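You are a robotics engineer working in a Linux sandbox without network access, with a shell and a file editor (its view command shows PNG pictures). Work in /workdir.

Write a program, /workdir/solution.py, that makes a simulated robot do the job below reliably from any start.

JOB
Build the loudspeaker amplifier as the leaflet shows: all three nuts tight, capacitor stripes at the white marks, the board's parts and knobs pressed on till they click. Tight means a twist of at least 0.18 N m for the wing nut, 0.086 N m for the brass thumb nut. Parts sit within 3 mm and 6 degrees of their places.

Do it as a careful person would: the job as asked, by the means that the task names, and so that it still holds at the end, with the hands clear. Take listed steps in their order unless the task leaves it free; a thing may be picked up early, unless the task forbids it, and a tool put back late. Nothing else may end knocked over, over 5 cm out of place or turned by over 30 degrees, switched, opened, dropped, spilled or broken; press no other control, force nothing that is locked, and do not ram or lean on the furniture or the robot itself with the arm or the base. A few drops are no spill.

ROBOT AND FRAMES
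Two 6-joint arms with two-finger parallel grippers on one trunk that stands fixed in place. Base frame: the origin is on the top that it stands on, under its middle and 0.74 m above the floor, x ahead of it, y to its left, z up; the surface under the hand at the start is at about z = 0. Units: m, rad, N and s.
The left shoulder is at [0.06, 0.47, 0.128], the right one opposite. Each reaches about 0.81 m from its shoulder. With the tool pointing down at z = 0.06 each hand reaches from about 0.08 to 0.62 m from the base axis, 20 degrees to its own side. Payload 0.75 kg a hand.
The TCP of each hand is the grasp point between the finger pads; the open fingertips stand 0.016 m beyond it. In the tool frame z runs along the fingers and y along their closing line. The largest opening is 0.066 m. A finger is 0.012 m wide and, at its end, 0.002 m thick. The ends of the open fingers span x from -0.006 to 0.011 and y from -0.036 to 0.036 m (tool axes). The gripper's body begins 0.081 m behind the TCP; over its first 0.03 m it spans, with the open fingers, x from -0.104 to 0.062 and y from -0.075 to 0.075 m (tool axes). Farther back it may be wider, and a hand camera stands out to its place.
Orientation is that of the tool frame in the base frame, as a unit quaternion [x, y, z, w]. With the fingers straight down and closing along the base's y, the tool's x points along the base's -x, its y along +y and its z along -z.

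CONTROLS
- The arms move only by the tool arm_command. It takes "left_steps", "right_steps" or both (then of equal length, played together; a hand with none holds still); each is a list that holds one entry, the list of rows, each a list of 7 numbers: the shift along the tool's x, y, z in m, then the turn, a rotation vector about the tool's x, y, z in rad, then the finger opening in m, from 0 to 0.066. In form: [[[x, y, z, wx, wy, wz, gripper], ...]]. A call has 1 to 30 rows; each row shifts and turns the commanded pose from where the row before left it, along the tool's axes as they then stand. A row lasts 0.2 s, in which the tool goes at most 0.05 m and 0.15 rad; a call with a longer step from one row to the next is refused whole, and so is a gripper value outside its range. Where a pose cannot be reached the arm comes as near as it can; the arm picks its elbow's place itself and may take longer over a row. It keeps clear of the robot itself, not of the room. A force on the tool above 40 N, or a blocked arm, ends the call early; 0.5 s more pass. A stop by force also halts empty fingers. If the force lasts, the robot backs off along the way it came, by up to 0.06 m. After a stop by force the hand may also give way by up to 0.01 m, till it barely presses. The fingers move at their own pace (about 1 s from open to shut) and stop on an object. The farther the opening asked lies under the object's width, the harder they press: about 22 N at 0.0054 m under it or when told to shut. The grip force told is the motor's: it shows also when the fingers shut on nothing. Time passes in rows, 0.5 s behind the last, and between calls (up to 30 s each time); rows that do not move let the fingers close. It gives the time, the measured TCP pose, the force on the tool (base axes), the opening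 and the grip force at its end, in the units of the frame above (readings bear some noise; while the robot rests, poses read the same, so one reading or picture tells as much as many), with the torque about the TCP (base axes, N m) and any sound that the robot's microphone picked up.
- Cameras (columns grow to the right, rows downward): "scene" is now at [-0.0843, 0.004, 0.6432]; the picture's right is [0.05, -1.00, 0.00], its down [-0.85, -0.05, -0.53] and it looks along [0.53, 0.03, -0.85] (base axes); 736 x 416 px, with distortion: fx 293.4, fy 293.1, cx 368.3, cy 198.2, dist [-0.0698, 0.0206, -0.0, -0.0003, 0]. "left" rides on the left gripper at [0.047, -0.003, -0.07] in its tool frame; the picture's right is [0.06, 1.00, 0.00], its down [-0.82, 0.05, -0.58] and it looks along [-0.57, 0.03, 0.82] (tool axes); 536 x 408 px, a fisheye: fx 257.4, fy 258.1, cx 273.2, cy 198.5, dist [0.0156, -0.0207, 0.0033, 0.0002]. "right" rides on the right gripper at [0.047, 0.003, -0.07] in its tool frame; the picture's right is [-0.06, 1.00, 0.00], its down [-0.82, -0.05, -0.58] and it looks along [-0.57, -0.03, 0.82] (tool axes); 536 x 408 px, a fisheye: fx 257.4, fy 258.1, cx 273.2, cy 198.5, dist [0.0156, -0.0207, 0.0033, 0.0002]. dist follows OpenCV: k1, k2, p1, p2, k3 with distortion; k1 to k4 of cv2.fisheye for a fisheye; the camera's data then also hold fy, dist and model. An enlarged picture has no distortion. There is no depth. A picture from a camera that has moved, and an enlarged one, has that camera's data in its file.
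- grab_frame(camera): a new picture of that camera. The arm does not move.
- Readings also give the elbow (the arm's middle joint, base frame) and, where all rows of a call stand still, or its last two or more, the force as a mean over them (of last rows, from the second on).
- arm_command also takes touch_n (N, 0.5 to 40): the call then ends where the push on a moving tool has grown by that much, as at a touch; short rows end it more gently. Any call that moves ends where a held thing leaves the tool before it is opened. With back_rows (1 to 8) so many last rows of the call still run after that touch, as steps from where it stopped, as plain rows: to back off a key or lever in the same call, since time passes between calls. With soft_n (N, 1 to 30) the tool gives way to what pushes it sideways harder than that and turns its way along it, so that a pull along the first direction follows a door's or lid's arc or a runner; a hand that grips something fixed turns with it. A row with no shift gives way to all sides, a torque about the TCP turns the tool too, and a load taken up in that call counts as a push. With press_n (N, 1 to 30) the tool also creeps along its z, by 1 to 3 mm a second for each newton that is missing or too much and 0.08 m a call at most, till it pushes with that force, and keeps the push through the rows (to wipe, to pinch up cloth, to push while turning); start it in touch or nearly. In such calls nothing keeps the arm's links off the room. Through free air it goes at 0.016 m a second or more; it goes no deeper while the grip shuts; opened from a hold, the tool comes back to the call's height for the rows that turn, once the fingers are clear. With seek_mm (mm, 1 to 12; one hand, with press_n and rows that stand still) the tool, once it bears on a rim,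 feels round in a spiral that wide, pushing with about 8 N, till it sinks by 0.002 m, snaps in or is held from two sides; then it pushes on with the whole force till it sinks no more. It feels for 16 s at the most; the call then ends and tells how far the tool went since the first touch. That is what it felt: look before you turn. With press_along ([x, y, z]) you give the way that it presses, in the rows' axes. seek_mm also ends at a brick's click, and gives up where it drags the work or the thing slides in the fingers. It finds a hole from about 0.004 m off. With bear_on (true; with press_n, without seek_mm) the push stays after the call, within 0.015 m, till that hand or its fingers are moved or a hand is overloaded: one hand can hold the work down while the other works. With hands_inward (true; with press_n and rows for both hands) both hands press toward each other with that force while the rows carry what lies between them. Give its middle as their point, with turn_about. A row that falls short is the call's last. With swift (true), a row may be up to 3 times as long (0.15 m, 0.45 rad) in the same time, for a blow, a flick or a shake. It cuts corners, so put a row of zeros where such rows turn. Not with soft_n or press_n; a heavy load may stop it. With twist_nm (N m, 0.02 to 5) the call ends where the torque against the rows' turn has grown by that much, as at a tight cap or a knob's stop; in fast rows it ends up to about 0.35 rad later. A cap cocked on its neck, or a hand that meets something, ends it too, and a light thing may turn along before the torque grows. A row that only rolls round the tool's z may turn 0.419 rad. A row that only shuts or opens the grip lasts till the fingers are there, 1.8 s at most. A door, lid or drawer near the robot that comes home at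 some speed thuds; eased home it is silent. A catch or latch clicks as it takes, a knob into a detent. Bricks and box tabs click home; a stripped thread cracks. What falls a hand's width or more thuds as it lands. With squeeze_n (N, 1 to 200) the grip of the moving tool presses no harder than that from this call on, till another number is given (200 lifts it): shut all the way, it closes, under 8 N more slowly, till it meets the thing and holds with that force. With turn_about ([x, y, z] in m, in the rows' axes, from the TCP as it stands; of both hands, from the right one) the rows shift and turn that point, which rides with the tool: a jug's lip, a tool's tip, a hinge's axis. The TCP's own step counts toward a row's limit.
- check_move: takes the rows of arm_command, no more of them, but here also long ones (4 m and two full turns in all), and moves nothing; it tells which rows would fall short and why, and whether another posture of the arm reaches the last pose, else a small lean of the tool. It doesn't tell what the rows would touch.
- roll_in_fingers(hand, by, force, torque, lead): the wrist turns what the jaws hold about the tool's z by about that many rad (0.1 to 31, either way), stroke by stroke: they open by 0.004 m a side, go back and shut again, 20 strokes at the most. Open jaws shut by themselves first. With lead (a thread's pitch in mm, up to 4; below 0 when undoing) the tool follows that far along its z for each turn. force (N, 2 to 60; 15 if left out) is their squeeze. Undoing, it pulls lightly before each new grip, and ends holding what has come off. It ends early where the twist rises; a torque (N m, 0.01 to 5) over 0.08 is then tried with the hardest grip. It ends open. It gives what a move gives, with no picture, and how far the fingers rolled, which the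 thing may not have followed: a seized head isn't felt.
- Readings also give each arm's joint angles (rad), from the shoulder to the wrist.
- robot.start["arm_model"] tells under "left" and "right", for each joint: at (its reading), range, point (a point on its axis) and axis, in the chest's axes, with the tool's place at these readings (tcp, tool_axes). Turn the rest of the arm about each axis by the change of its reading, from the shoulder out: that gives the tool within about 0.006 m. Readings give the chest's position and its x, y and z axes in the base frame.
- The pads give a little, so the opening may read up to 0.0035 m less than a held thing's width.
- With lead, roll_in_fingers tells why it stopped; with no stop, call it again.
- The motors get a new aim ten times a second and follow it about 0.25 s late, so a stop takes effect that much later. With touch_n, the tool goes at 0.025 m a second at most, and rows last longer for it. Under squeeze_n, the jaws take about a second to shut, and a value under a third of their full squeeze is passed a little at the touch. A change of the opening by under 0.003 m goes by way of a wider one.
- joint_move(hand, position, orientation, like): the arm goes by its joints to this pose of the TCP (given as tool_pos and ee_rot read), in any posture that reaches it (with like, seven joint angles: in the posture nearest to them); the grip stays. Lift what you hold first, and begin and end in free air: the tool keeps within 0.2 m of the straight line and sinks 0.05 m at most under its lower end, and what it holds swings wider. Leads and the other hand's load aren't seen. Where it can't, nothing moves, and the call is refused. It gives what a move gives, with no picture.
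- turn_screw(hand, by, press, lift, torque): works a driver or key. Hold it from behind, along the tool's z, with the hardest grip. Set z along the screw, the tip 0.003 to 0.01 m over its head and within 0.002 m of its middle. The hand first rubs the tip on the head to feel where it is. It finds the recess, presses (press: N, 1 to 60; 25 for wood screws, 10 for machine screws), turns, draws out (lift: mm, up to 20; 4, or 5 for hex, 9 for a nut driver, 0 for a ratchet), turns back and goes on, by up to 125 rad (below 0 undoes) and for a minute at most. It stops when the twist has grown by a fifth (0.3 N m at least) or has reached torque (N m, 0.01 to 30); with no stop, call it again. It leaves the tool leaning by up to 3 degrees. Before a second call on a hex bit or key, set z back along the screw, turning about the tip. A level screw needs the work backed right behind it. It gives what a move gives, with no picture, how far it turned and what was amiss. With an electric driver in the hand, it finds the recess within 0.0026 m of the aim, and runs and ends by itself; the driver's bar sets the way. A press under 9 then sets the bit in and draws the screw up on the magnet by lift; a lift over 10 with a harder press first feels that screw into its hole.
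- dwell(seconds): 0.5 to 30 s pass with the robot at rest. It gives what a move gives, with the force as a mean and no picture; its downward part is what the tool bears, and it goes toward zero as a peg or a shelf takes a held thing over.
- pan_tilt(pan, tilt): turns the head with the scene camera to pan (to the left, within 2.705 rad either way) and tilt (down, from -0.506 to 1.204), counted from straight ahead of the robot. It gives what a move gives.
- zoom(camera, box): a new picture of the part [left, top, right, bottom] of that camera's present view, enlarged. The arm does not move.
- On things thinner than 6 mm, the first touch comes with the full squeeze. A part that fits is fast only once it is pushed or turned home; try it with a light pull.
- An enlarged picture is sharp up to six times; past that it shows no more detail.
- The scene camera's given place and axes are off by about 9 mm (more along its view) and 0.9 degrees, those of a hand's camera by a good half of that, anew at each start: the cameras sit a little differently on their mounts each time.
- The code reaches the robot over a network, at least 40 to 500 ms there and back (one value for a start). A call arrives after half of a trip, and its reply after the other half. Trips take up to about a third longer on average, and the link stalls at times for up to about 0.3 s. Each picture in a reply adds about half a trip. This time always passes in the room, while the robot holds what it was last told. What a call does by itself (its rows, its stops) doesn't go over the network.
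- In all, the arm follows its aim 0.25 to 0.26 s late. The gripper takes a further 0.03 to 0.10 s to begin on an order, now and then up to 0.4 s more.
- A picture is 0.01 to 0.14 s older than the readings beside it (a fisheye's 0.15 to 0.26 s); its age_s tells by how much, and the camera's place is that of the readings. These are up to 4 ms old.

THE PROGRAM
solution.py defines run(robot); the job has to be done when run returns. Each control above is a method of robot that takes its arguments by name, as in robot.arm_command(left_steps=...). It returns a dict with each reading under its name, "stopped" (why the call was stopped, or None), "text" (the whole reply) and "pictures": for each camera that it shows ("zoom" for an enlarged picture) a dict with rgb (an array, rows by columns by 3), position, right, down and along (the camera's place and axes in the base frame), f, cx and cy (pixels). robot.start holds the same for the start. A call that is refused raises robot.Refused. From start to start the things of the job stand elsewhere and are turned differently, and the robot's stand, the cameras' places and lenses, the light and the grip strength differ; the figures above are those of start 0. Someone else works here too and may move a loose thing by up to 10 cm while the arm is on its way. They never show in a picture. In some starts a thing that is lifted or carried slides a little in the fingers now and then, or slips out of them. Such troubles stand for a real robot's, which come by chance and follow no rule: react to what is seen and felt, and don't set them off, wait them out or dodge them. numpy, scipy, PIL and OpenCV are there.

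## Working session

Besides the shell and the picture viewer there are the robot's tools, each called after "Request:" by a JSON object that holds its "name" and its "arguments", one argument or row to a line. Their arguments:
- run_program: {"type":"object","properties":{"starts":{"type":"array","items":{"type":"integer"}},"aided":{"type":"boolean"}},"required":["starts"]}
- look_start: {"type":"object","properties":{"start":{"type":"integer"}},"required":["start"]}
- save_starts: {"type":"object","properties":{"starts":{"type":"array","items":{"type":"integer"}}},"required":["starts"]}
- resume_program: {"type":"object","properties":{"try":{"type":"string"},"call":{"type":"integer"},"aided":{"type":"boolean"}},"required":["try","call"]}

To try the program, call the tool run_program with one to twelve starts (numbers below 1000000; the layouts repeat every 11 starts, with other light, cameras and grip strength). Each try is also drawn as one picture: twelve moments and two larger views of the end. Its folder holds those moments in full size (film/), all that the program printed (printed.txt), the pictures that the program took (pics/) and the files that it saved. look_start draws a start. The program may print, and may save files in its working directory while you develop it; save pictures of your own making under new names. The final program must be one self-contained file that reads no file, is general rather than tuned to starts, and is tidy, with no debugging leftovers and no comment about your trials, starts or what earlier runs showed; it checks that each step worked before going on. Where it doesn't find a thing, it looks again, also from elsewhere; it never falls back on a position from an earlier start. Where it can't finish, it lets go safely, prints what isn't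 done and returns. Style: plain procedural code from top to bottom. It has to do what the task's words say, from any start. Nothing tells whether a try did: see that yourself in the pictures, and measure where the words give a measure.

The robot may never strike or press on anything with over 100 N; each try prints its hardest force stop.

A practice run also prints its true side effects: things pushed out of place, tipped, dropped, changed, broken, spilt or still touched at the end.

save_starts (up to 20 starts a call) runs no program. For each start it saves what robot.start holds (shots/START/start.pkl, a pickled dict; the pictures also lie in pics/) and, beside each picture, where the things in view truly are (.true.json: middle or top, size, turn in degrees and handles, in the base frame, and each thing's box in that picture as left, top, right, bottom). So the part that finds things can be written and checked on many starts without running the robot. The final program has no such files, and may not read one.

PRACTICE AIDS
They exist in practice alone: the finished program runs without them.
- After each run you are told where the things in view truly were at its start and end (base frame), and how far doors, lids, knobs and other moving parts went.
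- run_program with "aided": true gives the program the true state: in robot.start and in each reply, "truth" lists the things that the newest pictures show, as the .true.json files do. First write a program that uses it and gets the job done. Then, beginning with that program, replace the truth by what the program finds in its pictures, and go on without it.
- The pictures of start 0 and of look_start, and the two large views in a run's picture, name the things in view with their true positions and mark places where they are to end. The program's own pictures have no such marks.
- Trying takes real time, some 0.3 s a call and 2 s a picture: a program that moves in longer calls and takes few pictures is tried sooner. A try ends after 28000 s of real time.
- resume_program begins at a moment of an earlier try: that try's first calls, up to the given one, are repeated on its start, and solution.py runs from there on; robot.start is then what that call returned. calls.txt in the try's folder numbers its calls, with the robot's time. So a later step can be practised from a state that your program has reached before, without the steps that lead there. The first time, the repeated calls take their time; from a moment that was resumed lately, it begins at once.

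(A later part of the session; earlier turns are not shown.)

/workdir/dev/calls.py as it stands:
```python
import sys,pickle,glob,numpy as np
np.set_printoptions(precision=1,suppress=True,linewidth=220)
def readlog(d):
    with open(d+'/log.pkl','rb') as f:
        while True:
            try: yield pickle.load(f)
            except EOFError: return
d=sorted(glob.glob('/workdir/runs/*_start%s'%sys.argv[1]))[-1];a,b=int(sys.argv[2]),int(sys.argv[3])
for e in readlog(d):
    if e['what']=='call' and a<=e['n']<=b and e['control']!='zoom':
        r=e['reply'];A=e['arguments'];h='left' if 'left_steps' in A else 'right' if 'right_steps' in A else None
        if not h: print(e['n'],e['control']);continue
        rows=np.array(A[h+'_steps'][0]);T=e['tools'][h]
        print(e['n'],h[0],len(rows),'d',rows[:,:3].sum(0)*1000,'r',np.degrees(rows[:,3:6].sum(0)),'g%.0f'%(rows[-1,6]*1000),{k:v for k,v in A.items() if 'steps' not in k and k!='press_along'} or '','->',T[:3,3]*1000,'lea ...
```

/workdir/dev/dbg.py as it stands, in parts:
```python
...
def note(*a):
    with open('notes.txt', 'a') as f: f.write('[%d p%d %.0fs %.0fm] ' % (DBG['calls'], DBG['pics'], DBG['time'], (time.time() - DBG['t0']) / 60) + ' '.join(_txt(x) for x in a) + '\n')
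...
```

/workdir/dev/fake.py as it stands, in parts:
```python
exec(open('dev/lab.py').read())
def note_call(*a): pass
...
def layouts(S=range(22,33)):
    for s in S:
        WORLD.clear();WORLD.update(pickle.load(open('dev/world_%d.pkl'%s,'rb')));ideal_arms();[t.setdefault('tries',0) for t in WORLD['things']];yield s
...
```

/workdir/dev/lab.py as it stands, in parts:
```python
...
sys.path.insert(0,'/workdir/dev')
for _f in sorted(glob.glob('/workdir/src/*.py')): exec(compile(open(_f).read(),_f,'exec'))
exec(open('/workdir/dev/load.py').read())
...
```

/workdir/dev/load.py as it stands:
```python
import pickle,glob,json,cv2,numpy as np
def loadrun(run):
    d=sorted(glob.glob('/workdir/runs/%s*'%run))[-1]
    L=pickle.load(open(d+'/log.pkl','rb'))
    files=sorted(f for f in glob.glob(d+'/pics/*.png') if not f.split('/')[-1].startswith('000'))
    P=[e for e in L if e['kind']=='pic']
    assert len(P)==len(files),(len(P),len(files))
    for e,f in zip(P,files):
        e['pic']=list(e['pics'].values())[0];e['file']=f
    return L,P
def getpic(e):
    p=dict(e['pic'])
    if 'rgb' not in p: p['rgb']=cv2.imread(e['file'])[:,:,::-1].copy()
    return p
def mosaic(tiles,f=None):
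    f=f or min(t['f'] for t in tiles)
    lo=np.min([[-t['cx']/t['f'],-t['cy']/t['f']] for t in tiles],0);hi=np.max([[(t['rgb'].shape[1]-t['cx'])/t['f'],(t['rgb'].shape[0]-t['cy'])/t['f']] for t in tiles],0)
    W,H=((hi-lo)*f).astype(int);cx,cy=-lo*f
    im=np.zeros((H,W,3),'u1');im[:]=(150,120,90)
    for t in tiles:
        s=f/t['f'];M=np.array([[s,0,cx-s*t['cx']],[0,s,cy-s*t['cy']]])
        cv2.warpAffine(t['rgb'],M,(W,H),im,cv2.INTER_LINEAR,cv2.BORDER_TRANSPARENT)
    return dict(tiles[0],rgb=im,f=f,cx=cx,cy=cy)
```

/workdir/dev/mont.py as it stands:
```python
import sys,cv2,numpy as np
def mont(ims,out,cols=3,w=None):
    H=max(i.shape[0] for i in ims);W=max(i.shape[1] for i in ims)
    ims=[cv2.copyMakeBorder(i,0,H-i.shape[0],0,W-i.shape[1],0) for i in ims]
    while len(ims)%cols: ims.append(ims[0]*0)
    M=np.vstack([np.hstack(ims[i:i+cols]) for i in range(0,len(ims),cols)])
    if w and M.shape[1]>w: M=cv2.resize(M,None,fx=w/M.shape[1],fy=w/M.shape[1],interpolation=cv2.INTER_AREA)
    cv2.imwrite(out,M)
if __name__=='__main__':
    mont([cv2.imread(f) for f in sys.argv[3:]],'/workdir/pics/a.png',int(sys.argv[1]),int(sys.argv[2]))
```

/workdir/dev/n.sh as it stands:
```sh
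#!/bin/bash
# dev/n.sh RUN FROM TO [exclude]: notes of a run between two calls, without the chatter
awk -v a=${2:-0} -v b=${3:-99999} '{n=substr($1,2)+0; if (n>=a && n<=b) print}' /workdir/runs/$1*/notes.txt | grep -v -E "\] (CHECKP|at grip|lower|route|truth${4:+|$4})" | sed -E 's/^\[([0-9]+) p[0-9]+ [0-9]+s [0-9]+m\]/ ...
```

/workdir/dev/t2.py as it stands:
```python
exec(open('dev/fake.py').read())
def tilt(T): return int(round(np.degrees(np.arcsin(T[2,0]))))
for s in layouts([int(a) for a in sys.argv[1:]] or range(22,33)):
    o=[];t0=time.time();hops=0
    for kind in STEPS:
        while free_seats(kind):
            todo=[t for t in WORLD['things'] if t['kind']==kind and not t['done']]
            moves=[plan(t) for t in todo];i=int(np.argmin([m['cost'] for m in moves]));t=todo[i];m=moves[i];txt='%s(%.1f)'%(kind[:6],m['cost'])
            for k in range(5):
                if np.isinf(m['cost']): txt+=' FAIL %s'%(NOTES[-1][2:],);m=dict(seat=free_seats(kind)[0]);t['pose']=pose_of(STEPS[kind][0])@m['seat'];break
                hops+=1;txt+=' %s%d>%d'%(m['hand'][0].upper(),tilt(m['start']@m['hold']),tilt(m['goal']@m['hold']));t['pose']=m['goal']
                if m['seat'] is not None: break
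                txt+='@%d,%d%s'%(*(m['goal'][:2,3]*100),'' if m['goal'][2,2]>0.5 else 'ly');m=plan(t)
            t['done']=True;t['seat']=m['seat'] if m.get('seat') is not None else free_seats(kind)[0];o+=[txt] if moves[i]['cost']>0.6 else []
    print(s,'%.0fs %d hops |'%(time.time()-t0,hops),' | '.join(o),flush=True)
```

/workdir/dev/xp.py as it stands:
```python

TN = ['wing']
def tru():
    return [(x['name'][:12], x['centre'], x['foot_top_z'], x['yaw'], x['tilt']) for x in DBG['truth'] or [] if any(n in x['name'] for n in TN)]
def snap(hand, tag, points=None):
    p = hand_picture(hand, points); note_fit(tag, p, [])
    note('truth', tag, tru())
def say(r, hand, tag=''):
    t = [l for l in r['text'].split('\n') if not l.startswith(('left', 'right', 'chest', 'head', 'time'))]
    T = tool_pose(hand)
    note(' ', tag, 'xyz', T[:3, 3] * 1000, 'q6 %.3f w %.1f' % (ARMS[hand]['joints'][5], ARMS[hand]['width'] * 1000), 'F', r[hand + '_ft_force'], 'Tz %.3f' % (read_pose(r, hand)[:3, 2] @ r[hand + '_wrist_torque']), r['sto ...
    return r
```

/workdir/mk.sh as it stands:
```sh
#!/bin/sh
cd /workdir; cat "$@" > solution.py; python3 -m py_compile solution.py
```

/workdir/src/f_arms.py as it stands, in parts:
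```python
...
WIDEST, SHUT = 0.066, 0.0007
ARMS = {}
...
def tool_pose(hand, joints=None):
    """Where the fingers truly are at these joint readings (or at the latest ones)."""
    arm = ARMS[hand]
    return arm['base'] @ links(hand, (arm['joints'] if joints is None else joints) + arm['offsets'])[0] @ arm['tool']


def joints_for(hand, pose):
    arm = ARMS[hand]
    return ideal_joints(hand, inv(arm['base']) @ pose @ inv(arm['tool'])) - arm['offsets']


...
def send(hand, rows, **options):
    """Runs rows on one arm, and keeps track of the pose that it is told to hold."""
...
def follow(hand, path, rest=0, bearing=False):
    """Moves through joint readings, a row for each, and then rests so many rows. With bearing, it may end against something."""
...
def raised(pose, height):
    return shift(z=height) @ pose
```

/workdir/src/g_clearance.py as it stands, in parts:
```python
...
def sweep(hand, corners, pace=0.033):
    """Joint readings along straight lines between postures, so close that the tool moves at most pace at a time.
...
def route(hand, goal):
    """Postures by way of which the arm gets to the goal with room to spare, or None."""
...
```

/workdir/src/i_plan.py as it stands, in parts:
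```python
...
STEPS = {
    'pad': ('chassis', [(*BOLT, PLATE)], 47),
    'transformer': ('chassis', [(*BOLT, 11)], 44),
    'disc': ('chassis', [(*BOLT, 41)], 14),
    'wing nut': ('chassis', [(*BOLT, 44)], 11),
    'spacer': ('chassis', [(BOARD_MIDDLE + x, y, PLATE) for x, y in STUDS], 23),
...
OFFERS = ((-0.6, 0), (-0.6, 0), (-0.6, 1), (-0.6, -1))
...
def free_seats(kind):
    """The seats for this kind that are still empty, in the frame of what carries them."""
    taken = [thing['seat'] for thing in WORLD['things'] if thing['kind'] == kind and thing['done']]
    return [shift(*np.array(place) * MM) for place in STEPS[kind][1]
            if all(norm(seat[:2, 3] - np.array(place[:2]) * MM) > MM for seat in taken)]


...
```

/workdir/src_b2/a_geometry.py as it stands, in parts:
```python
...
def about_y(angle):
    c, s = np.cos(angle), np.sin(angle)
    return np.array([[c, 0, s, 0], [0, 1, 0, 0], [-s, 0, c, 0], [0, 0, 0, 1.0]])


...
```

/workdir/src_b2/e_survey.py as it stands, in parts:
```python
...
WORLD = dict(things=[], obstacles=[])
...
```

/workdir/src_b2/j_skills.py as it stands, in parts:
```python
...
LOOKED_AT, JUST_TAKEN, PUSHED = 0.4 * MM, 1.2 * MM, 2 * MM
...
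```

```bash
cd /workdir && sed "s#/workdir/src/#/workdir/src_b2/#" dev/lab.py > /tmp/lab_old.py && sed "s#dev/lab.py#/tmp/lab_old.py#" dev/fake.py > /tmp/fake_old.py && sed "s#dev/fake.py#/tmp/fake_old.py#" dev/t2.py > /tmp/t2_old.py && python3 /tmp/t2_old.py 22 31 | cut -c1-420; grep MOVE runs/022_start121/notes.txt | grep thumb | head -5 | cut -c1-150;  grep MOVE runs/021_start110/notes.txt | grep thumb | head -5 | cut -c1-150; cat > /tmp/q.py <<'E'
exec(open('dev/fake.py').read())
for s in layouts():
    o=[]
    for kind in ('thumb nut','wing nut'):
      for seat in free_seats(kind):
        T=raised(WORLD['chassis']@seat,0.02)@about_y(np.pi)
        o.append('/'.join('%.2f'%joints_for(h,T)[2] for h in ARMS)+' '+'/'.join('%.2f'%joints_for(h,raised(T,0.025))[2] for h in ARMS))
    print(s,o)
E
python3 /tmp/q.py
```

```text
22 15s 24 hops | spacer(2.7) R9>10@40,-24ly R-55>35 | thumb (6.0) R0>0@18,-5 L-10>-10 | capaci(3.4) R1>0@28,-23ly L-45>45@27,15 L0>0 | sink(3.8) R25>25@27,-20ly R-55>35 | fuse(5.2) R-55>35
31 7s 23 hops | wing n(1.5) R2>0@15,-2 L0>0 | capaci(1.5) R0>0@16,4 L0>0 | sink(1.2) L-50>40 | fuse(4.7) L-5>-5@28,-2ly R45>-45@37,-12 R-20>-20
[520 p154 817s 32m] MOVE thumb nut right 0.000171 seat [ 0.36 -0.06  0.02] lean 0 w 0.016 None
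[619 p162 1009s 45m] MOVE thumb nut right 5.95 rest [ 0.2  -0.04  0.  ] lean 0 w 0.016 None
[639 p166 1037s 46m] MOVE thumb nut left 4.43 seat [0.49 0.03 0.02] lean 10 w 0.016 None
[699 p196 1113s 48m] MOVE thumb nut left 4.4 rest [0.18 0.09 0.  ] lean 10 w 0.016 None
[578 p149 990s 35m] MOVE thumb nut right 0.000209 seat [ 0.36 -0.04  0.02] lean 0 w 0.016 None
[630 p178 1062s 40m] MOVE thumb nut right 0.000287 seat [ 0.36 -0.04  0.02] lean 0 w 0.016 None
[743 p193 1307s 54m] MOVE thumb nut right 9.41 rest [ 0.3  -0.21  0.02] lean 90 w 0.016 None
[777 p217 1356s 55m] MOVE thumb nut left 11.6 rest [0.4  0.24 0.  ] lean 50 w 0.016 None
[939 p295 1734s 61m] MOVE thumb nut right 12.6 rest [ 0.31 -0.21  0.02] lean 90 w 0.016 None
22 ['0.20/1.28 0.20/1.24', '0.20/0.20 0.20/0.20', '1.10/1.22 1.05/1.18']
23 ['1.82/0.95 1.78/0.90', '0.94/1.61 0.89/1.57', '2.03/0.20 1.99/0.20']
24 ['0.83/1.40 0.77/1.36', '0.90/0.20 0.85/0.20', '1.32/1.30 1.28/1.25']
25 ['1.63/0.62 1.59/0.53', '0.20/1.19 0.20/1.14', '1.81/0.20 1.77/0.20']
26 ['1.58/0.63 1.54/0.54', '1.50/0.20 1.46/0.20', '1.89/0.20 1.85/0.20']
27 ['1.55/0.20 1.51/0.20', '1.42/1.41 1.38/1.38', '1.00/0.20 0.94/0.20']
28 ['1.06/1.50 1.01/1.46', '1.24/0.20 1.20/0.20', '1.42/1.37 1.38/1.32']
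29 ['1.66/0.71 1.62/0.63', '0.20/1.33 0.20/1.29', '1.82/0.20 1.78/0.20']
30 ['1.74/0.20 1.71/0.20', '1.62/1.20 1.59/1.16', '1.28/0.20 1.24/0.20']
31 ['2.01/0.20 1.98/0.20', '1.22/0.66 1.18/0.58', '2.08/0.20 2.04/0.20']
32 ['1.58/0.80 1.55/0.74', '0.20/1.08 0.20/1.03', '1.84/0.20 1.80/0.20']
```

```bash
cd /workdir && python3 dev/calls.py 123 82 83 | cut -c1-200; python3 dev/calls.py 128 137 138| cut -c1-200; python3 dev/calls.py 129 499 500| cut -c1-200
cat > dev/drop.py <<'E'

# ---- practice drops (never part of the final file)
_dice = np.random.default_rng()
_sits, _bring, _build, _recover = sits_as_planned, bring, build, recover
def _drop(hand, how):
    t = ARMS[hand]['held']; t['dropped'] = t.get('dropped', 0) + 1
    note('DROP', t['kind'], how, tool_pose(hand)[:3, 3] * 1000)
    v = [*_dice.normal(0, 0.002, 2), -0.003]
    send(hand, [[*map(float, v), 0.0, 0.0, 0.0, float(min(ARMS[hand]['width'] + 0.006, WIDEST))]] * 3)
    raise RuntimeError('dropped for practice')
def _due(t):
    return t.get('dropped', 0) < 1 and t['kind'] in DROPS and sum(x.get('dropped', 0) for x in WORLD['things'] if x['kind'] == t['kind']) < 2
def sits_as_planned(move):
    t = move['thing']
    if t['doubt'] == JUST_TAKEN and _due(t) and _dice.random() < 0.55: _drop(move['hand'], 'lift')
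    return _sits(move)
def bring(move, height):
    t, hand = move['thing'], move['hand']
    if _due(t) and t['kind'] != 'board':
        way = route(hand, joints_for(hand, raised(move['goal'], height) @ inv(t['grip'])))
        if way:
            path = sweep(hand, way); follow(hand, path[:max(1, int(len(path) * _dice.uniform(0.1, 0.9)))]); _drop(hand, 'carry')
    return _bring(move, height)
def recover(kind):
    _recover(kind); TN[:] = [kind.split()[0] if 'knob' not in kind else 'knob']; note('TRUE', tru())
def build():
    global DROPS
    far = norm((WORLD['chassis'] @ free_seats('thumb nut')[1])[:2, 3] - (0.49, 0.03)) < 0.015
    keep, DROPS = PLANS[0 if far else 1]
    for k in list(STEPS):
        if keep and k not in keep: STEPS[k] = (STEPS[k][0], [], STEPS[k][2])
    if far: STEPS['thumb nut'] = (STEPS['thumb nut'][0], STEPS['thumb nut'][1][::-1][:1], STEPS['thumb nut'][2])
    _build()
PLANS = [(('spacer', 'board', 'thumb nut'), ()), ((), tuple(STEPS))]
CAP_MIN = 32
E
./mk.sh src/*.py dev/dbg.py dev/xp.py dev/drop.py
```

```text
83 l 14 d [-157.4 -314.8  -26.4] r [ 0.6 -0.9 45.5] g0  -> [345.1 171.2  77.4] lean1 w0.7 F [ 9.1 -8.1 -2.1] stopped in row 7 (left hand): the held thing left  
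137 l 2 d [0. 0. 0.] r [0. 0. 0.] g0  -> [374.7 330.5  35.4] lean0 w41.6 F [-3.7  1.9  3.7]  
138 l 7 d [ -3.9  -2.6 -40.4] r [ 0.4 -2.1  0.1] g0  -> [373.9 331.7  64.5] lean0 w0.0 F [ 2.  -2.4  1.5] stopped in row 7 (left hand): the held thing left  
499 l 2 d [0. 0. 0.] r [0. 0. 0.] g0  -> [150.8 296.6  32.8] lean18 w21.1 F [-0.3 -1.   6.8]  
500 l 7 d [  8.4   1.6 -34.4] r [-0.7 -1.  -0.1] g0  -> [150.2 296.2  62.7] lean18 w0.1 F [-0.5  0.2  0.1] stopped in row 7 (left hand): the held thing left  
```

Request:
{"name": "run_program", "arguments": {
  "starts": [132,134],
  "aided": true
}}

```text
start 132: the program ran to its end; ended at 1123 s after 701 calls; force stops 1, the hardest at 42 N; side effects: none; picture: runs/023_start132/film.png
truly, at the start (base frame, m): amplifier chassis middle [0.375, -0.003, 0.028], turned -1.0 degrees; rubber pad middle [0.374, 0.428, 0.022], turned -67.0 degrees; ring transformer middle [0.454, 0.132, 0.015], turned 179.0 degrees; clamp disc middle [0.412, 0.34, 0.022], turned -67.0 degrees; green amplifier board middle [0.224, 0.225, 0.024], turned -133.0 degrees; white spacer middle [0.391, 0.108, 0.006], turned -73.0 degrees; white spacer middle [0.367, -0.101, 0.006], turned 85.0 degrees; white spacer middle [0.398, -0.182, 0.02], turned -150.0 degrees; white spacer middle [0.53, -0.193, 0.006], turned 69.0 degrees; wing nut middle [0.275, -0.247, 0.023], turned -90.0 degrees; brass thumb nut middle [0.278, -0.121, 0.021], turned -94.0 degrees; blue filter capacitor middle [0.465, -0.152, 0.011], turned 89.0 degrees; brass thumb nut middle [0.275, -0.195, 0.021], turned -90.0 degrees; blue filter capacitor middle [0.493, -0.21, 0.018], turned -150.0 degrees; black heat sink middle [0.163, -0.329, 0.007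], turned -100.0 degrees; red tone card middle [0.365, -0.156, 0.025], turned -90.0 degrees
truly, at the end (base frame, m): amplifier chassis middle [0.368, -0.021, 0.028], turned 7.0 degrees; rubber pad middle [0.278, -0.032, 0.009], turned -68.0 degrees; ring transformer middle [0.279, -0.032, 0.026], turned 61.0 degrees; clamp disc middle [0.279, -0.032, 0.042], turned -124.0 degrees; green amplifier board middle [0.418, -0.015, 0.031], turned 7.0 degrees; white spacer middle [0.346, 0.023, 0.014], turned -125.0 degrees; white spacer middle [0.478, 0.04, 0.014], turned 49.0 degrees; white spacer middle [0.358, -0.069, 0.014], turned -119.0 degrees; wing nut middle [0.279, -0.032, 0.052], turned -16.0 degrees; brass thumb nut middle [0.276, -0.123, 0.021], turned -94.0 degrees; blue filter capacitor middle [0.465, -0.152, 0.011], turned 89.0 degrees; brass thumb nut middle [0.273, -0.197, 0.021], turned -90.0 degrees; blue filter capacitor middle [0.493, -0.21, 0.018], turned -150.0 degrees; black heat sink middle [0.163, -0.329, 0.007], turned -100.0 degrees; red tone card middle [0.363, -0.157, 0.025], turned -90.0 degrees; orange blade fuse middle [0.361, -0.316, 0.003], turned 80.0 degrees
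Not done: thumb nut, capacitor, sink, card, fuse, red knob, black knob

start 134: the program ran to its end; ended at 1232 s after 664 calls; force stops 0; side effects: none; picture: runs/023_start134/film.png
truly, at the start (base frame, m): amplifier chassis middle [0.301, -0.002, 0.028], turned 1.0 degrees; rubber pad middle [0.336, 0.305, 0.022], turned -101.0 degrees; ring transformer middle [0.552, 0.369, 0.015], turned 33.0 degrees; clamp disc middle [0.319, 0.21, 0.022], turned -101.0 degrees; green amplifier board middle [0.035, 0.245, 0.021], turned 42.0 degrees; white spacer middle [0.476, 0.131, 0.006], turned 47.0 degrees; white spacer middle [0.188, -0.331, 0.006], turned 179.0 degrees; white spacer middle [0.428, -0.161, 0.006], turned -103.0 degrees; white spacer middle [0.158, -0.213, 0.006], turned -32.0 degrees; wing nut middle [0.263, -0.263, 0.023], turned 69.0 degrees; brass thumb nut middle [0.239, -0.129, 0.021], turned 30.0 degrees; blue filter capacitor middle [0.475, -0.065, 0.018], turned -94.0 degrees; brass thumb nut middle [0.258, -0.19, 0.021], turned -88.0 degrees; blue filter capacitor middle [0.466, -0.22, 0.018], turned -43.0 degrees; black heat sink middle [0.351, -0.329, 0.007], turned 72.0 degrees; red tone card middle [0.346, -0.147, 0.025], turned -88.0 degrees
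truly, at the end (base frame, m): amplifier chassis middle [0.301, -0.002, 0.028], turned 1.0 degrees; rubber pad middle [0.211, -0.004, 0.009], turned -150.0 degrees; ring transformer middle [0.211, -0.002, 0.026], turned -40.0 degrees; clamp disc middle [0.211, -0.004, 0.042], turned -168.0 degrees; green amplifier board middle [0.034, 0.245, 0.021], turned 42.0 degrees; white spacer middle [0.285, 0.044, 0.014], turned 18.0 degrees; white spacer middle [0.285, -0.048, 0.014], turned -147.0 degrees; white spacer middle [0.417, 0.045, 0.014], turned 135.0 degrees; white spacer middle [0.418, -0.047, 0.014], turned -49.0 degrees; wing nut middle [0.211, -0.003, 0.052], turned 146.0 degrees; brass thumb nut middle [0.239, -0.129, 0.021], turned 30.0 degrees; blue filter capacitor middle [0.475, -0.065, 0.018], turned -94.0 degrees; brass thumb nut middle [0.258, -0.19, 0.021], turned -88.0 degrees; blue filter capacitor middle [0.466, -0.22, 0.018], turned -43.0 degrees; black heat sink middle [0.351, -0.329, 0.007], turned 72.0 degrees; red tone card middle [0.347, -0.147, 0.025], turned -88.0 degrees
Not done: spacer, board, thumb nut, capacitor, sink, card, fuse, red knob, black knob
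```

```bash
cd /workdir; W=175 dev/n.sh 023_start132 70 9999 "regrip|tighten|sink |in hand|fixture|seat chassis|offered|turn |sunk|stroke room|shut" | head -120
```

```text
71 view right 0.89 [0.1 0.4 0.4 -1.7 -0.5 -0.6]
73 view right 0.8 [0.4 0.2 0.2 0.4 1.3 0.1]
73 arm right [11. -4. 9. -20. -18. 66.] [1.43 1.34 1.24]
73 MOVE pad left 0.000238 seat [0.28 0.02 0.01] lean 0 w 0.056 None
76 look pad 0.886 0.988 [-1.18 -1.08 0.14 8.29 -1.48 -7.1 ]
84 DROP pad carry [353.2 103.51 93.39]
85 TROUBLE pad dropped for practice
107 find pad 5 [0.01, 0.01, 0.34, 0.03, 0.11, 0.71]
107 found pad 1 [array([0.35, 0.1 , 0.01])]
107 TRUE [('rubber pad', [0.356, 0.078, 0.013], [-0.001, 0.027], -97.0, 25)]
107 MOVE pad left 0.0706 seat [0.28 0.02 0.01] lean 5 w 0.056 None
109 look pad 0.43 1 [1.11 2.77 -0.61 -53.02 -1.12 22.19]
110 find pad 2 [0.24, 0.46, 0.47, 0.46]
110 second look 0.475 [(0.47, array([1., -1., -0., 134., 846., 1386.])), (0.46, array([-0., -17., -6., 357., 407., 1577.]))]
135 look pad 0.879 0.948 [-0.48 0.61 -0.23 4. 2.62 16.79]
135 SEATED pad 0.879 -1.81 0.202 0.361 1 [('rubber pad', [0.285, -0.001, 0.01], [0.008, 0.011], -76.0, 0)]
135 MOVE transformer left 0.000729 seat [0.28 0.02 0.01] lean 0 w 0.0585 None
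137 look transformer 0.428 1 [0.19 0.02 0.08 2.91 -25.54 3.07]
145 DROP transformer carry [300.64 24.05 120.77]
146 TROUBLE transformer dropped for practice
168 find transformer 1 [0.63]
168 found transformer 1 [array([0.36, 0.04, 0.01])]
168 TRUE [('ring transfo', [0.36, 0.012, 0.032], [0.006, 0.059], 81.0, 159)]
168 MOVE transformer right 0.0417 seat [0.28 0.02 0.01] lean 5 w 0.0585 None
170 look transformer 0.0373 1 [-8.62 8.05 0.71 30.67 -3.06 -24.79]
171 find transformer 2 [0.19, 0.08, 0.41, 0.22]
171 second look 0.0432 [(0.41, array([4., -4., 14., 263., 68., -1458.]))]
171 REPLAN [-4.56 4.17 14.41 -40.08 -458. -151. ]
171 MOVE transformer right 0.102 seat [0.28 0.02 0.01] lean 5 w 0.0585 None
173 look transformer 0.659 1 [-1.71 -0.16 -3.5 -45.28 191.59 759. ]
173 REPLAN [-1.71 -0.16 -3.5 109.89 414.53 174.7 ]
173 MOVE transformer right 0.0692 seat [0.28 0.02 0.01] lean 5 w 0.0585 None
175 look transformer 0.675 1 [0.4 0.56 0.23 19.6 -9.31 -37.45]
201 look transformer 0.623 0.966 [0.33 -0.16 -0.07 4.82 -7.07 -0.62]
201 SEATED transformer 0.623 -0.00676 0.361 0.323 1 [('ring transfo', [0.285, -0.002, 0.026], [0.011, 0.041], 53.0, 180)]
201 MOVE disc left 0.00151 seat [0.28 0.02 0.04] lean 0 w 0.044 None
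204 look disc 0.694 0.976 [-0.78 -0.25 -0.18 -12.85 -0.77 -53.36]
212 DROP disc carry [336.02 75.17 90.12]
213 TROUBLE disc dropped for practice
235 find disc 6 [0.25, 0.07, 0.19, 0.6, 0.0, 0.08]
235 found disc 1 [array([0.34, 0.08, 0.01])]
235 TRUE [('clamp disc', [0.34, 0.057, 0.015], [0.007, 0.023], -102.0, 15)]
235 MOVE disc left 0.0633 seat [0.28 0.02 0.04] lean 5 w 0.044 None
237 look disc 0.261 0.954 [-8.53 -1.55 -0.01 63.88 3.45 54.02]
238 find disc 1 [0.06, 0.64]
238 second look 0.524 [(0.64, array([4., 2., 8., -16., -530., 2668.]))]
238 REPLAN [-4.68 0.56 8.17 241.21 41.08 13.88]
238 MOVE disc right 0.0344 seat [0.28 0.02 0.04] lean 0 w 0.044 None
241 look disc 0.488 1 [-0.32 -1.9 -0.37 0.26 -41.76 4.59]
266 look disc 0.793 0.97 [0.43 0.59 -0.21 11.85 -6.53 -8.27]
266 SEATED disc 0.793 1.33 0.129 0.371 1 [('clamp disc', [0.285, -0.001, 0.043], [0.041, 0.044], -133.0, 0)]
266 MOVE wing nut right 0.00296 seat [0.28 0.02 0.04] lean 0 w 0.013 None
268 look wing nut 0.542 1 [0.09 -0.6 2.62 26.97 -7.98 1.51]
274 DROP wing nut lift [271.56 -225.5 65.36]
275 TROUBLE wing nut dropped for practice
297 find wing nut 16 [0.26, 0.25, 0.29, 0.28, 0.23, 0.22, 0.24, 0.26, 0.02, 0.7, 0.29, 0.02, 0.28, 0.33, 0.32, 0.23]
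297 found wing nut 1 [array([0.27, -0.23, 0.01])]
297 TRUE [('wing nut', [0.275, -0.247, 0.023], [0.014, 0.031], -90.0, 0)]
297 MOVE wing nut right 0.00307 seat [0.28 0.02 0.04] lean 0 w 0.013 None
299 look wing nut 0.569 1 [-0.05 -0.45 2.12 -1.22 4.73 -4.06]
320 look wing nut 0.538 1 [0.42 -0.69 3.13 11.4 19.04 35.64]
320 SEATED wing nut 0.538 4.16 0.357 0.4 0 [('wing nut', [0.285, -0.002, 0.058], [0.049, 0.066], 133.0, 0)]
445 look wing nut 0.545 0.794 [0.11 0.01 0. 3.81 -20.37 424.76]
445 SEATED wing nut 0.545 -0.164 0.0498 0.461 1 [('wing nut', [0.279, -0.032, 0.052], [0.044, 0.061], -16.0, 0)]
445 MOVE spacer right 0.000687 seat [0.35 -0.05 0.01] lean 0 w 0.012 None
447 look spacer 0.753 1 [-0.54 0.02 0.24 5.84 3.02 5.01]
453 DROP spacer lift [397.55 -160.19 62.81]
454 TROUBLE spacer dropped for practice
476 find spacer 11 [0.37, 0.02, 0.01, 0.74, 0.39, 0.3, 0.11, 0.27, 0.0, 0.26, 0.22]
476 found spacer 1 [array([0.4 , -0.16, 0.01])]
476 TRUE [('white spacer', [0.391, 0.108, 0.006], [0.0, 0.012], -73.0, 0), ('white spacer', [0.367, -0.101, 0.006], [0.0, 0.012], 85.0, 0), ('white spacer', [0.399, -0.182, 0.
476 MOVE spacer right 0.000383 seat [0.35 -0.05 0.01] lean 0 w 0.012 None
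478 look spacer 0.752 1 [-0.34 0.13 -0.05 3.97 -0.58 18.39]
501 look spacer 0.637 0.862 [-0.15 -0.31 0.29 33.3 -23.06 -5.04]
501 SEATED spacer 0.637 -0.434 0.0731 0.387 1 [('white spacer', [0.391, 0.108, 0.006], [0.0, 0.012], -73.0, 0), ('white spacer', [0.367, -0.101, 0.006], [0.0, 0.012], 85.0, 0)
501 MOVE spacer left 0.00475 seat [0.34 0.04 0.01] lean 0 w 0.012 None
504 look spacer 0.635 1 [-0.77 -0.33 0.44 -14.03 7.23 0.26]
510 DROP spacer lift [388.36 128.46 46.55]
511 TROUBLE spacer dropped for practice
533 find spacer 13 [0.33, 0.02, 0.35, 0.01, 0.94, 0.08, 0.28, 0.07, 0.24, 0.16, 0.0, 0.25, 0.22]
533 found spacer 1 [array([0.39, 0.13, -0. ])]
533 TRUE [('white spacer', [0.391, 0.108, 0.006], [0.0, 0.012], -76.0, 0), ('white spacer', [0.367, -0.101, 0.006], [0.0, 0.012], 85.0, 0), ('white spacer', [0.358, -0.069, 0.
533 MOVE spacer left 0.00489 seat [0.34 0.04 0.01] lean 0 w 0.012 None
535 look spacer 0.643 1 [-0.98 -0.43 0.14 -11.24 7.61 -2.28]
558 look spacer 0.502 0.884 [0.02 0.22 0.16 -21.21 -18.23 -12.53]
558 SEATED spacer 0.502 -0.194 0.141 0.402 1 [('white spacer', [0.346, 0.023, 0.014], [0.008, 0.02], -125.0, 0), ('white spacer', [0.367, -0.101, 0.006], [0.0, 0.012], 85.0, 0
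558 MOVE spacer right 2.59 rest [0.4 -0.23 0.02] lean 95 w 0.012 None
562 look spacer 0.79 1 [-0.35 0.15 -0.31 32.34 58.28 1.96]
580 look spacer 0.682 1 [0.11 1.09 -0.35 -51.29 -32.98 0.78]
580 MOVE spacer right 0.866 seat [0.48 -0.03 0.01] lean 30 w 0.012 None
582 look spacer 0.301 1 [-0.61 -0.17 -0.27 22.16 12.74 -2.4 ]
583 find spacer 1 [0.32]
583 second look 0.27 []
607 look spacer 0.623 0.898 [0.41 -0.81 -0.18 -26.91 -34.18 26.45]
607 SEATED spacer 0.623 -0.39 0.903 0.0154 1 [('white spacer', [0.346, 0.023, 0.014], [0.008, 0.02], -125.0, 0), ('white spacer', [0.367, -0.101, 0.006], [0.0, 0.012], 85.0, 0
607 MOVE spacer right 3.91 seat [0.47 0.06 0.01] lean 25 w 0.012 None
610 look spacer 0.516 0.915 [-0.56 0.25 0.49 32.2 20.31 10.18]
615 TROUBLE spacer stopped in row 3 (right hand): the force on the tool passed its limit at 42 N (the readings are from after the stop); the commanded pose is now the measured
639 TRUE [('white spacer', [0.346, 0.023, 0.014], [0.008, 0.02], -125.0, 0), ('white spacer', [0.367, -0.101, 0.006], [0.0, 0.012], 85.0, 0), ('white spacer', [0.358, -0.069, 
639 MOVE spacer right 4.18 seat [0.47 0.06 0.01] lean 25 w 0.012 None
641 look spacer 0.534 0.81 [0.07 0.18 -0.29 6.51 -0.81 15.79]
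670 look spacer 0.56 0.867 [1.24 1.32 -0.04 83.52 -65.8 2.28]
670 SEATED spacer 0.56 2.03 0.237 0.628 0 [('white spacer', [0.346, 0.023, 0.014], [0.008, 0.02], -125.0, 0), ('white spacer', [0.478, 0.04, 0.014], [0.008, 0.02], 49.0, 0), (
670 MOVE board left 0.22 seat [0.41 0.01 0.02] lean 10 w 0.0155 None
677 look board 0.347 0.846 [-0. 0.13 -1.4 -2.93 -5.33 0.75]
699 look board 0.48 0.831 [0.58 -0.73 0.81 0.17 -2.91 0.52]
699 SEATED board 0.48 -1.36 0.631 0.239 1 [('green amplif', [0.418, -0.015, 0.031], [0.02, 0.042], 7.0, 0)]
699 OVERTIME
```

```bash
cd /workdir && W=175 dev/n.sh 023_start134 70 9999 "regrip|tighten|sink |in hand|fixture|seat chassis|offered|turn |sunk|stroke room|shut" | head -120
```

```text
70 view right 0.84 [0.3 -0.6 -0.5 1.6 -0. -1.2]
72 view right 0.81 [0.1 0.3 0.3 -1.6 2.8 -1.1]
74 view right 0.88 [0.4 0.4 0.1 -1. 0.6 0.6]
74 arm right [-13. -4. -9. 61. -18. -26.] [1.36 1.34 1.23]
74 MOVE pad left 0.000265 seat [0.21 0.01 0.01] lean 0 w 0.056 None
77 look pad 0.761 0.987 [-1.17 -1.09 0.43 10.11 -1.54 -74.01]
83 DROP pad lift [334.64 312.31 66.17]
84 TROUBLE pad dropped for practice
106 find pad 6 [0.01, 0.02, 0.85, 0.07, 0.04, 0.1]
106 found pad 1 [array([0.33, 0.32, 0.02])]
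106 TRUE [('rubber pad', [0.337, 0.304, 0.022], [0.02, 0.023], -104.0, 0)]
106 MOVE pad left 0.000214 seat [0.21 0.01 0.01] lean 0 w 0.056 None
108 look pad 0.765 0.994 [-0.96 -1.05 0.42 11.05 -3.49 -75.65]
135 look pad 0.77 0.927 [-0.34 -0.79 0.23 0.66 0.54 -8.97]
135 SEATED pad 0.77 1.62 0.59 0.329 0 [('rubber pad', [0.211, -0.004, 0.01], [0.008, 0.011], -150.0, 0)]
135 MOVE transformer left 0.00115 seat [0.21 0.01 0.01] lean 0 w 0.0585 None
137 look transformer 0.678 1 [-0.21 0.92 0.25 28.54 -13.47 21.77]
143 DROP transformer lift [549.21 381.99 51.28]
144 TROUBLE transformer dropped for practice
166 find transformer 1 [0.75]
166 found transformer 1 [array([0.55, 0.38, 0. ])]
166 TRUE [('ring transfo', [0.552, 0.371, 0.015], [0.0, 0.03], 34.0, 0)]
166 MOVE transformer left 0.00117 seat [0.21 0.01 0.01] lean 0 w 0.0585 None
168 look transformer 0.754 1 [-0.37 0.48 0.62 19.94 -18.58 39.32]
198 look transformer 0.53 0.987 [-0.28 0.77 0.55 -2.94 -12. 47.96]
198 SEATED transformer 0.53 -1.35 0.118 0.343 1 [('ring transfo', [0.211, -0.002, 0.026], [0.011, 0.041], -40.0, 0)]
198 MOVE disc left 0.00205 seat [0.21 0.01 0.04] lean 0 w 0.044 None
200 look disc 0.664 0.976 [-0.4 -0.09 -0.18 -8.81 23.03 -45.12]
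206 DROP disc lift [316.49 220.17 64.67]
207 TROUBLE disc dropped for practice
229 find disc 5 [0.2, 0.05, 0.7, 0.0, 0.07]
229 found disc 1 [array([0.32, 0.22, 0.02])]
229 TRUE [('clamp disc', [0.32, 0.21, 0.022], [0.02, 0.023], -105.0, 0)]
229 MOVE disc left 0.00349 seat [0.21 0.01 0.04] lean 0 w 0.044 None
231 look disc 0.664 0.988 [-0.33 -0.43 -0.25 -11.24 25.64 -47.41]
253 look disc 0.735 0.975 [-0.2 -0.63 -0.24 -36.08 -6.94 -61.05]
253 SEATED disc 0.735 0.999 0.404 0.332 1 [('clamp disc', [0.211, -0.004, 0.043], [0.041, 0.044], -168.0, 0)]
253 MOVE wing nut right 0.00321 seat [0.21 0.01 0.04] lean 0 w 0.013 None
256 look wing nut 0.487 1 [-0. -0.49 1.34 -13.56 -9.31 10.08]
262 DROP wing nut lift [261.24 -250.81 62.93]
263 TROUBLE wing nut dropped for practice
285 find wing nut 14 [0.23, 0.28, 0.26, 0.27, 0.19, 0.2, 0.31, 0.67, 0.19, 0.13, 0.18, 0.36, 0.33, 0.2]
285 found wing nut 1 [array([0.26, -0.25, 0.01])]
285 TRUE [('wing nut', [0.262, -0.264, 0.023], [0.014, 0.031], 68.0, 0)]
285 MOVE wing nut right 0.00221 seat [0.21 0.01 0.04] lean 0 w 0.013 None
287 look wing nut 0.492 1 [0.1 -0.32 1.41 10.87 -19.28 1.24]
308 look wing nut 0.438 0.878 [0.08 -1.73 0.31 -41.29 35.61 70.68]
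308 SEATED wing nut 0.438 3.39 0.992 0.345 0 [('wing nut', [0.211, -0.003, 0.058], [0.049, 0.066], -44.0, 0)]
460 look wing nut 0.386 0.927 [-0.06 -0.4 -0.19 21.26 -18.14 10.26]
460 SEATED wing nut 0.386 -1 0.144 0.342 1 [('wing nut', [0.211, -0.003, 0.052], [0.044, 0.061], 146.0, 0)]
460 MOVE spacer right 0.00169 seat [0.28 -0.04 0.01] lean 0 w 0.012 None
462 look spacer 0.725 1 [0.13 0.54 0.3 13.83 -5.11 0.41]
470 DROP spacer carry [231.89 -245.45 74.39]
471 TROUBLE spacer dropped for practice
493 find spacer 13 [0.38, 0.38, 0.27, 0.36, 0.34, 0.7, 0.07, 0.01, 0.01, 0.0, 0.22, 0.12, 0.1]
493 found spacer 1 [array([0.23, -0.24, 0.01])]
493 TRUE [('white spacer', [0.476, 0.131, 0.006], [0.0, 0.012], 47.0, 0), ('white spacer', [0.23, -0.255, 0.02], [0.014, 0.026], 179.0, 0), ('white spacer', [0.428, -0.161, 0.
493 MOVE spacer right 0.00106 seat [0.28 -0.04 0.01] lean 0 w 0.012 None
495 look spacer 0.667 1 [0.11 0.27 0.48 3.08 -6.79 -0.43]
518 look spacer 0.557 0.846 [-0.63 0.12 0.58 44.7 -36.39 1.65]
518 SEATED spacer 0.557 -0.208 0.551 0.356 1 [('white spacer', [0.476, 0.131, 0.006], [0.0, 0.012], 47.0, 0), ('white spacer', [0.285, -0.048, 0.014], [0.008, 0.02], -147.0, 0
518 MOVE spacer left 0.0025 seat [0.28 0.05 0.01] lean 0 w 0.012 None
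521 look spacer 0.527 1 [-0.91 -0.03 0.6 -15.13 1.97 -24.49]
529 DROP spacer carry [397.23 90.08 55.63]
530 TROUBLE spacer dropped for practice
552 find spacer 13 [0.84, 0.28, 0.38, 0.37, 0.38, 0.32, 0.08, 0.01, 0.02, 0.0, 0.22, 0.12, 0.1]
552 found spacer 1 [array([0.45, 0.13, -0. ])]
552 TRUE [('white spacer', [0.453, 0.116, 0.006], [0.0, 0.012], 47.0, 0), ('white spacer', [0.285, -0.048, 0.014], [0.008, 0.02], -147.0, 0), ('white spacer', [0.428, -0.161, 
552 MOVE spacer left 0.00201 seat [0.28 0.05 0.01] lean 0 w 0.012 None
554 look spacer 0.535 1 [-0.58 -0.07 0.4 -13.46 -5.5 -56.16]
582 look spacer 0.363 0.86 [0.8 -0.06 -0.43 31.29 12.77 -6.48]
582 SEATED spacer 0.363 0.754 0.617 0.351 1 [('white spacer', [0.285, 0.044, 0.014], [0.008, 0.02], 18.0, 0), ('white spacer', [0.285, -0.048, 0.014], [0.008, 0.02], -147.0, 0
582 MOVE spacer right 0.02 seat [0.41 -0.04 0.01] lean 5 w 0.012 None
585 look spacer 0.604 1 [0.18 0.38 0.46 26.75 6.7 7.1 ]
611 look spacer 0.573 0.891 [0.65 0.43 0.87 44.61 -38.24 -10.2 ]
611 SEATED spacer 0.573 2.19 0.285 0.396 1 [('white spacer', [0.285, 0.044, 0.014], [0.008, 0.02], 18.0, 0), ('white spacer', [0.285, -0.048, 0.014], [0.008, 0.02], -147.0, 0)
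611 MOVE spacer right 2.88 rest [0.37 -0.22 0.02] lean 100 w 0.012 None
613 look spacer 0.668 1 [0.2 -0.04 -0.02 17.09 60.95 1.26]
630 look spacer 0.614 1 [-1.22 1.17 -0.23 -45.93 -41.5 -7.57]
630 MOVE spacer right 0.866 seat [0.41 0.06 0.01] lean 30 w 0.012 None
632 look spacer 0.25 1 [0.39 -0.26 0.55 15.99 17.98 -1.68]
633 find spacer 6 [0.0, 0.02, 0.27, 0.0, 0.31, 0.0, 0.0, 0.07, 0.0, 0.04, 0.28, 0.22]
633 second look 0.247 []
660 OVERTIME
```

```bash
cd /workdir && W=175 dev/n.sh 023_start132 318 446 "tighten" | head -70;  python3 dev/calls.py 132 608 618 | cut -c1-200; W=175 dev/n.sh 023_start134 308 400 "tighten" | head -24
```

```text
319 seat chassis 0.834 0.838 454 [0.14 -0.69 -0.07 -0.48 0.1 1.51]
320 look wing nut 0.538 1 [0.42 -0.69 3.13 11.4 19.04 35.64]
320 SEATED wing nut 0.538 4.16 0.357 0.4 0 [('wing nut', [0.285, -0.002, 0.058], [0.049, 0.066], 133.0, 0)]
320 stroke room 33
328 turn -1.25 0.519 w 12.9 twist 0.0404 h 4.16 [0.23 1.01 3.45] None
330 regrip [-0.64 -1.09 4.08] [0. 0. 0.] -6.8
331 regrip [1.13 1.99 3.27] [-0.38 -0.66 2.45] -2.56
332 regrip [0.22 0.73 0.96] [0.3 0.54 4.41] 0.177
334 turn -2.62 0.519 w 12.8 twist 0.0221 h 3.88 [-0.12 0.99 1.17] None
336 regrip [0.93 0.89 1.82] [0.3 0.54 4.41] -3.37
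338 turn -2.62 0.518 w 12.8 twist 0.0418 h 3.38 [-0.36 1.95 0.88] None
340 regrip [1.31 2.02 2.02] [0.3 0.54 4.41] 0.015
341 regrip [0.91 1.71 0.72] [1.08 1.75 5.62] 2.22
343 turn -2.62 0.516 w 13.1 twist 0.0181 h 2.88 [1.3 1.98 0.78] None
345 regrip [2.48 2.31 1.12] [1.08 1.75 5.62] -0.271
346 regrip [0.09 1.09 0.64] [2.57 3.14 6.29] 5.42
348 turn -2.63 0.513 w 13.1 twist -0.00036 h 2.38 [0.47 2.68 0.37] None
350 regrip [1.46 2.06 0.25] [2.57 3.14 6.29] 2.41
351 regrip [-0.51 1.7 -1.3 ] [3.44 4. 6.44] 6.43
353 turn -2.63 0.512 w 13 twist 0.0185 h 1.88 [1.92 2.28 -1.12] None
355 regrip [0.32 1.47 -0.59] [3.44 4. 6.44] -2.7
357 turn -2.63 0.515 w 13 twist 0.0282 h 1.38 [-0.69 4.42 -0.1 ] None
359 regrip [2.1 3.85 0.96] [3.44 4. 6.44] 0.651
360 regrip [2. 3.84 0.66] [4. 4. 7.02] 2.7
361 regrip [2.2 4.25 0.06] [4. 4. 7.41] 2.69
362 regrip [2.1 4.15 -0.24] [4. 4. 7.45] 2.75
365 turn -2.63 0.518 w 12.9 twist 0.0513 h 0.877 [0.42 3.78 -0.8 ] None
367 regrip [2.02 4.98 -0.47] [4. 4. 7.31] -2.19
368 regrip [1.93 4.96 -0.77] [4. 4. 7.03] 0.834
369 regrip [2.23 4.96 -1.07] [4. 4. 6.57] 0.289
370 regrip [2.21 4.84 -1.28] [4. 4. 5.93] -0.771
373 turn -2.62 0.522 w 12.9 twist 0.0184 h 0.377 [0.97 5.92 -0.7 ] None
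375 regrip [2.79 5.74 1.9 ] [4. 4. 5.16] -1.94
376 regrip [2.82 5.73 1.72] [4. 4. 6.3] 0.0353
377 regrip [2.89 6.14 1.4 ] [4. 4. 7.33] -1.77
378 regrip [3.2 6.65 0.82] [4. 4. 8.17] -0.872
381 turn -2.62 0.523 w 12.9 twist 0.0164 h -0.124 [-0.72 10.09 -0.3 ] None
383 regrip [3.61 6.06 -1.97] [4. 4. 8.66] -4.62
384 regrip [3.28 6.42 -2.2 ] [4. 4. 7.47] 0.586
385 regrip [3.09 5.99 -2.2 ] [4. 4. 6.15] 3.48
386 regrip [3.4 6.8 0.29] [4. 4. 4.83] 3.84
389 turn -2.62 0.523 w 12.9 twist 0.00587 h -0.624 [4.04 8.18 0.01] None
391 regrip [4.79 8.12 1.43] [4. 4. 5.01] 1.78
392 regrip [4.69 8.02 1.33] [4. 4. 5.86] 1.85
393 regrip [4.59 8.12 1.03] [4. 4. 6.66] 2.11
394 regrip [4.38 8.32 0.53] [4. 4. 7.27] 2.64
397 turn -2.62 -2.07 w 12.3 twist -0.143 h -1.12 [8.53 6.19 -0.06] stopped in row 5 (right hand): the torque grew by the amount asked; the commanded pose is now the measured o
444 seat chassis 0.759 0.759 359 [-5.99 -30.19 -0.25 1.08 1.36 139.62]
445 look wing nut 0.545 0.794 [0.11 0.01 0. 3.81 -20.37 424.76]
445 SEATED wing nut 0.545 -0.164 0.0498 0.461 1 [('wing nut', [0.279, -0.032, 0.052], [0.044, 0.061], -16.0, 0)]
445 MOVE spacer right 0.000687 seat [0.35 -0.05 0.01] lean 0 w 0.012 None
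608 r 26 d [ 91.6  -4.4 -54.1] r [   1.1   -8.  -166.1] g30  -> [374.7 -76.7 105.3] lean30 w29.6 F [10.1  8.1 -1.5]  
609 r 5 d [38.3 18.2 53.9] r [-5.1  5.6 -4.5] g30  -> [362.  -83.1  48.1] lean25 w29.6 F [-2.4 -1.4  2.6]  
611 r 2 d [ 4.  -2.   5.2] r [-1.  -2.3  1.6] g21  -> [363.  -83.9  43.3] lean27 w20.6 F [1.  1.4 4.6]  
612 r 5 d [ 4.   2.2 11.4] r [-0.2  0.2 -0.6] g21  -> [361.3 -82.8  32.2] lean27 w20.6 F [0.9 0.7 3.1]  
613 r 4 d [ 5.  -2.   6.7] r [ 0.4  0.2 -0.1] g21  -> [362.2 -83.   29.3] lean27 w22.7 F [-2.7 -6.2 17.3]  
614 r 6 d [ 5.3 -0.3  8.9] r [0.1 0.2 0.2] g21  -> [362.7 -82.7  29.2] lean27 w23.8 F [-10.3 -15.3  29.9]  
615 r 5 d [5.6 0.3 8.8] r [0.  0.3 0.5] g21  -> [367.4 -84.1  29.7] lean28 w33.2 F [ 1.8  2.6 -1.6] stopped in row 3 (right hand): the force on the to 
616 r 1 d [-1.5 -0.6 -2.4] r [ 0.3 -0.2 -0.1] g21  -> [364.3 -83.3  29.4] lean28 w21.2 F [3.6 1.4 0.6]  
617 r 2 d [0. 0. 0.] r [0. 0. 0.] g40  -> [366.4 -84.7  29.6] lean28 w39.8 F [ 2.   0.6 -1.8]  
618 r 8 d [-18.4  -2.1 -32.4] r [ 0.4 -0.4 -0.6] g40  -> [361.7 -84.6  59.3] lean28 w39.9 F [ 0.3  0.7 -7. ]  
308 look wing nut 0.438 0.878 [0.08 -1.73 0.31 -41.29 35.61 70.68]
308 SEATED wing nut 0.438 3.39 0.992 0.345 0 [('wing nut', [0.211, -0.003, 0.058], [0.049, 0.066], -44.0, 0)]
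308 stroke room 33
316 turn -1.11 0.613 w 12.6 twist 0.109 h 3.39 [-0.19 0.59 2.33] None
343 regrip [-1.11 -1.26 -0.04] [0. 0. 0.] -12.5
345 turn -2.53 0.617 w 12.7 twist 0.0756 h 3.12 [1.63 1.39 0.65] None
347 regrip [-0.63 -2.3 -0.32] [0. 0. 0.] -18.2
348 regrip [-0.82 -1.78 -0.29] [-0.38 -1.38 -0.19] -13.9
350 turn -2.52 0.62 w 12.9 twist 0.0806 h 2.62 [-0.68 -0.6 0.05] None
352 regrip [1.28 -2.66 -1.6 ] [-0.38 -1.38 -0.19] -11.9
353 regrip [0.68 -0.72 -1.45] [0.39 -2.97 -1.15] -12.7
355 turn -2.52 0.626 w 13 twist 0.0847 h 2.12 [-0.66 -0.19 -1.26] None
357 regrip [0.15 -1.21 -1.67] [0.39 -2.97 -1.15] -18.2
359 turn -2.52 0.63 w 12.5 twist 0.0273 h 1.62 [0.54 0.11 -1.08] None
361 regrip [0.86 -2.29 -1.32] [0.39 -2.97 -1.15] -17.5
362 regrip [0.87 -2.06 -1.19] [0.91 -4. -1.94] -18.2
363 regrip [0.18 -1.08 -1.21] [1.43 -4. -2.66] -16
365 turn -2.51 0.633 w 12.9 twist 0.0126 h 1.12 [0.03 -0.01 -0.53] None
367 regrip [0.33 -1.96 -0.94] [1.43 -4. -2.66] -24.9
369 turn -2.51 0.636 w 12.7 twist 0.0419 h 0.616 [0.74 0.49 0.22] None
371 regrip [1.11 -1.85 -0.2 ] [1.43 -4. -2.66] -23.8
372 regrip [1.11 -1.95 -0.3 ] [2.09 -4. -2.78] -21.9
373 regrip [-0.71 -1.44 -0.28] [2.76 -4. -2.96] -28.3
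375 turn -2.51 0.633 w 12.9 twist 0.0972 h 0.115 [0.72 0.34 0.6 ] None
```

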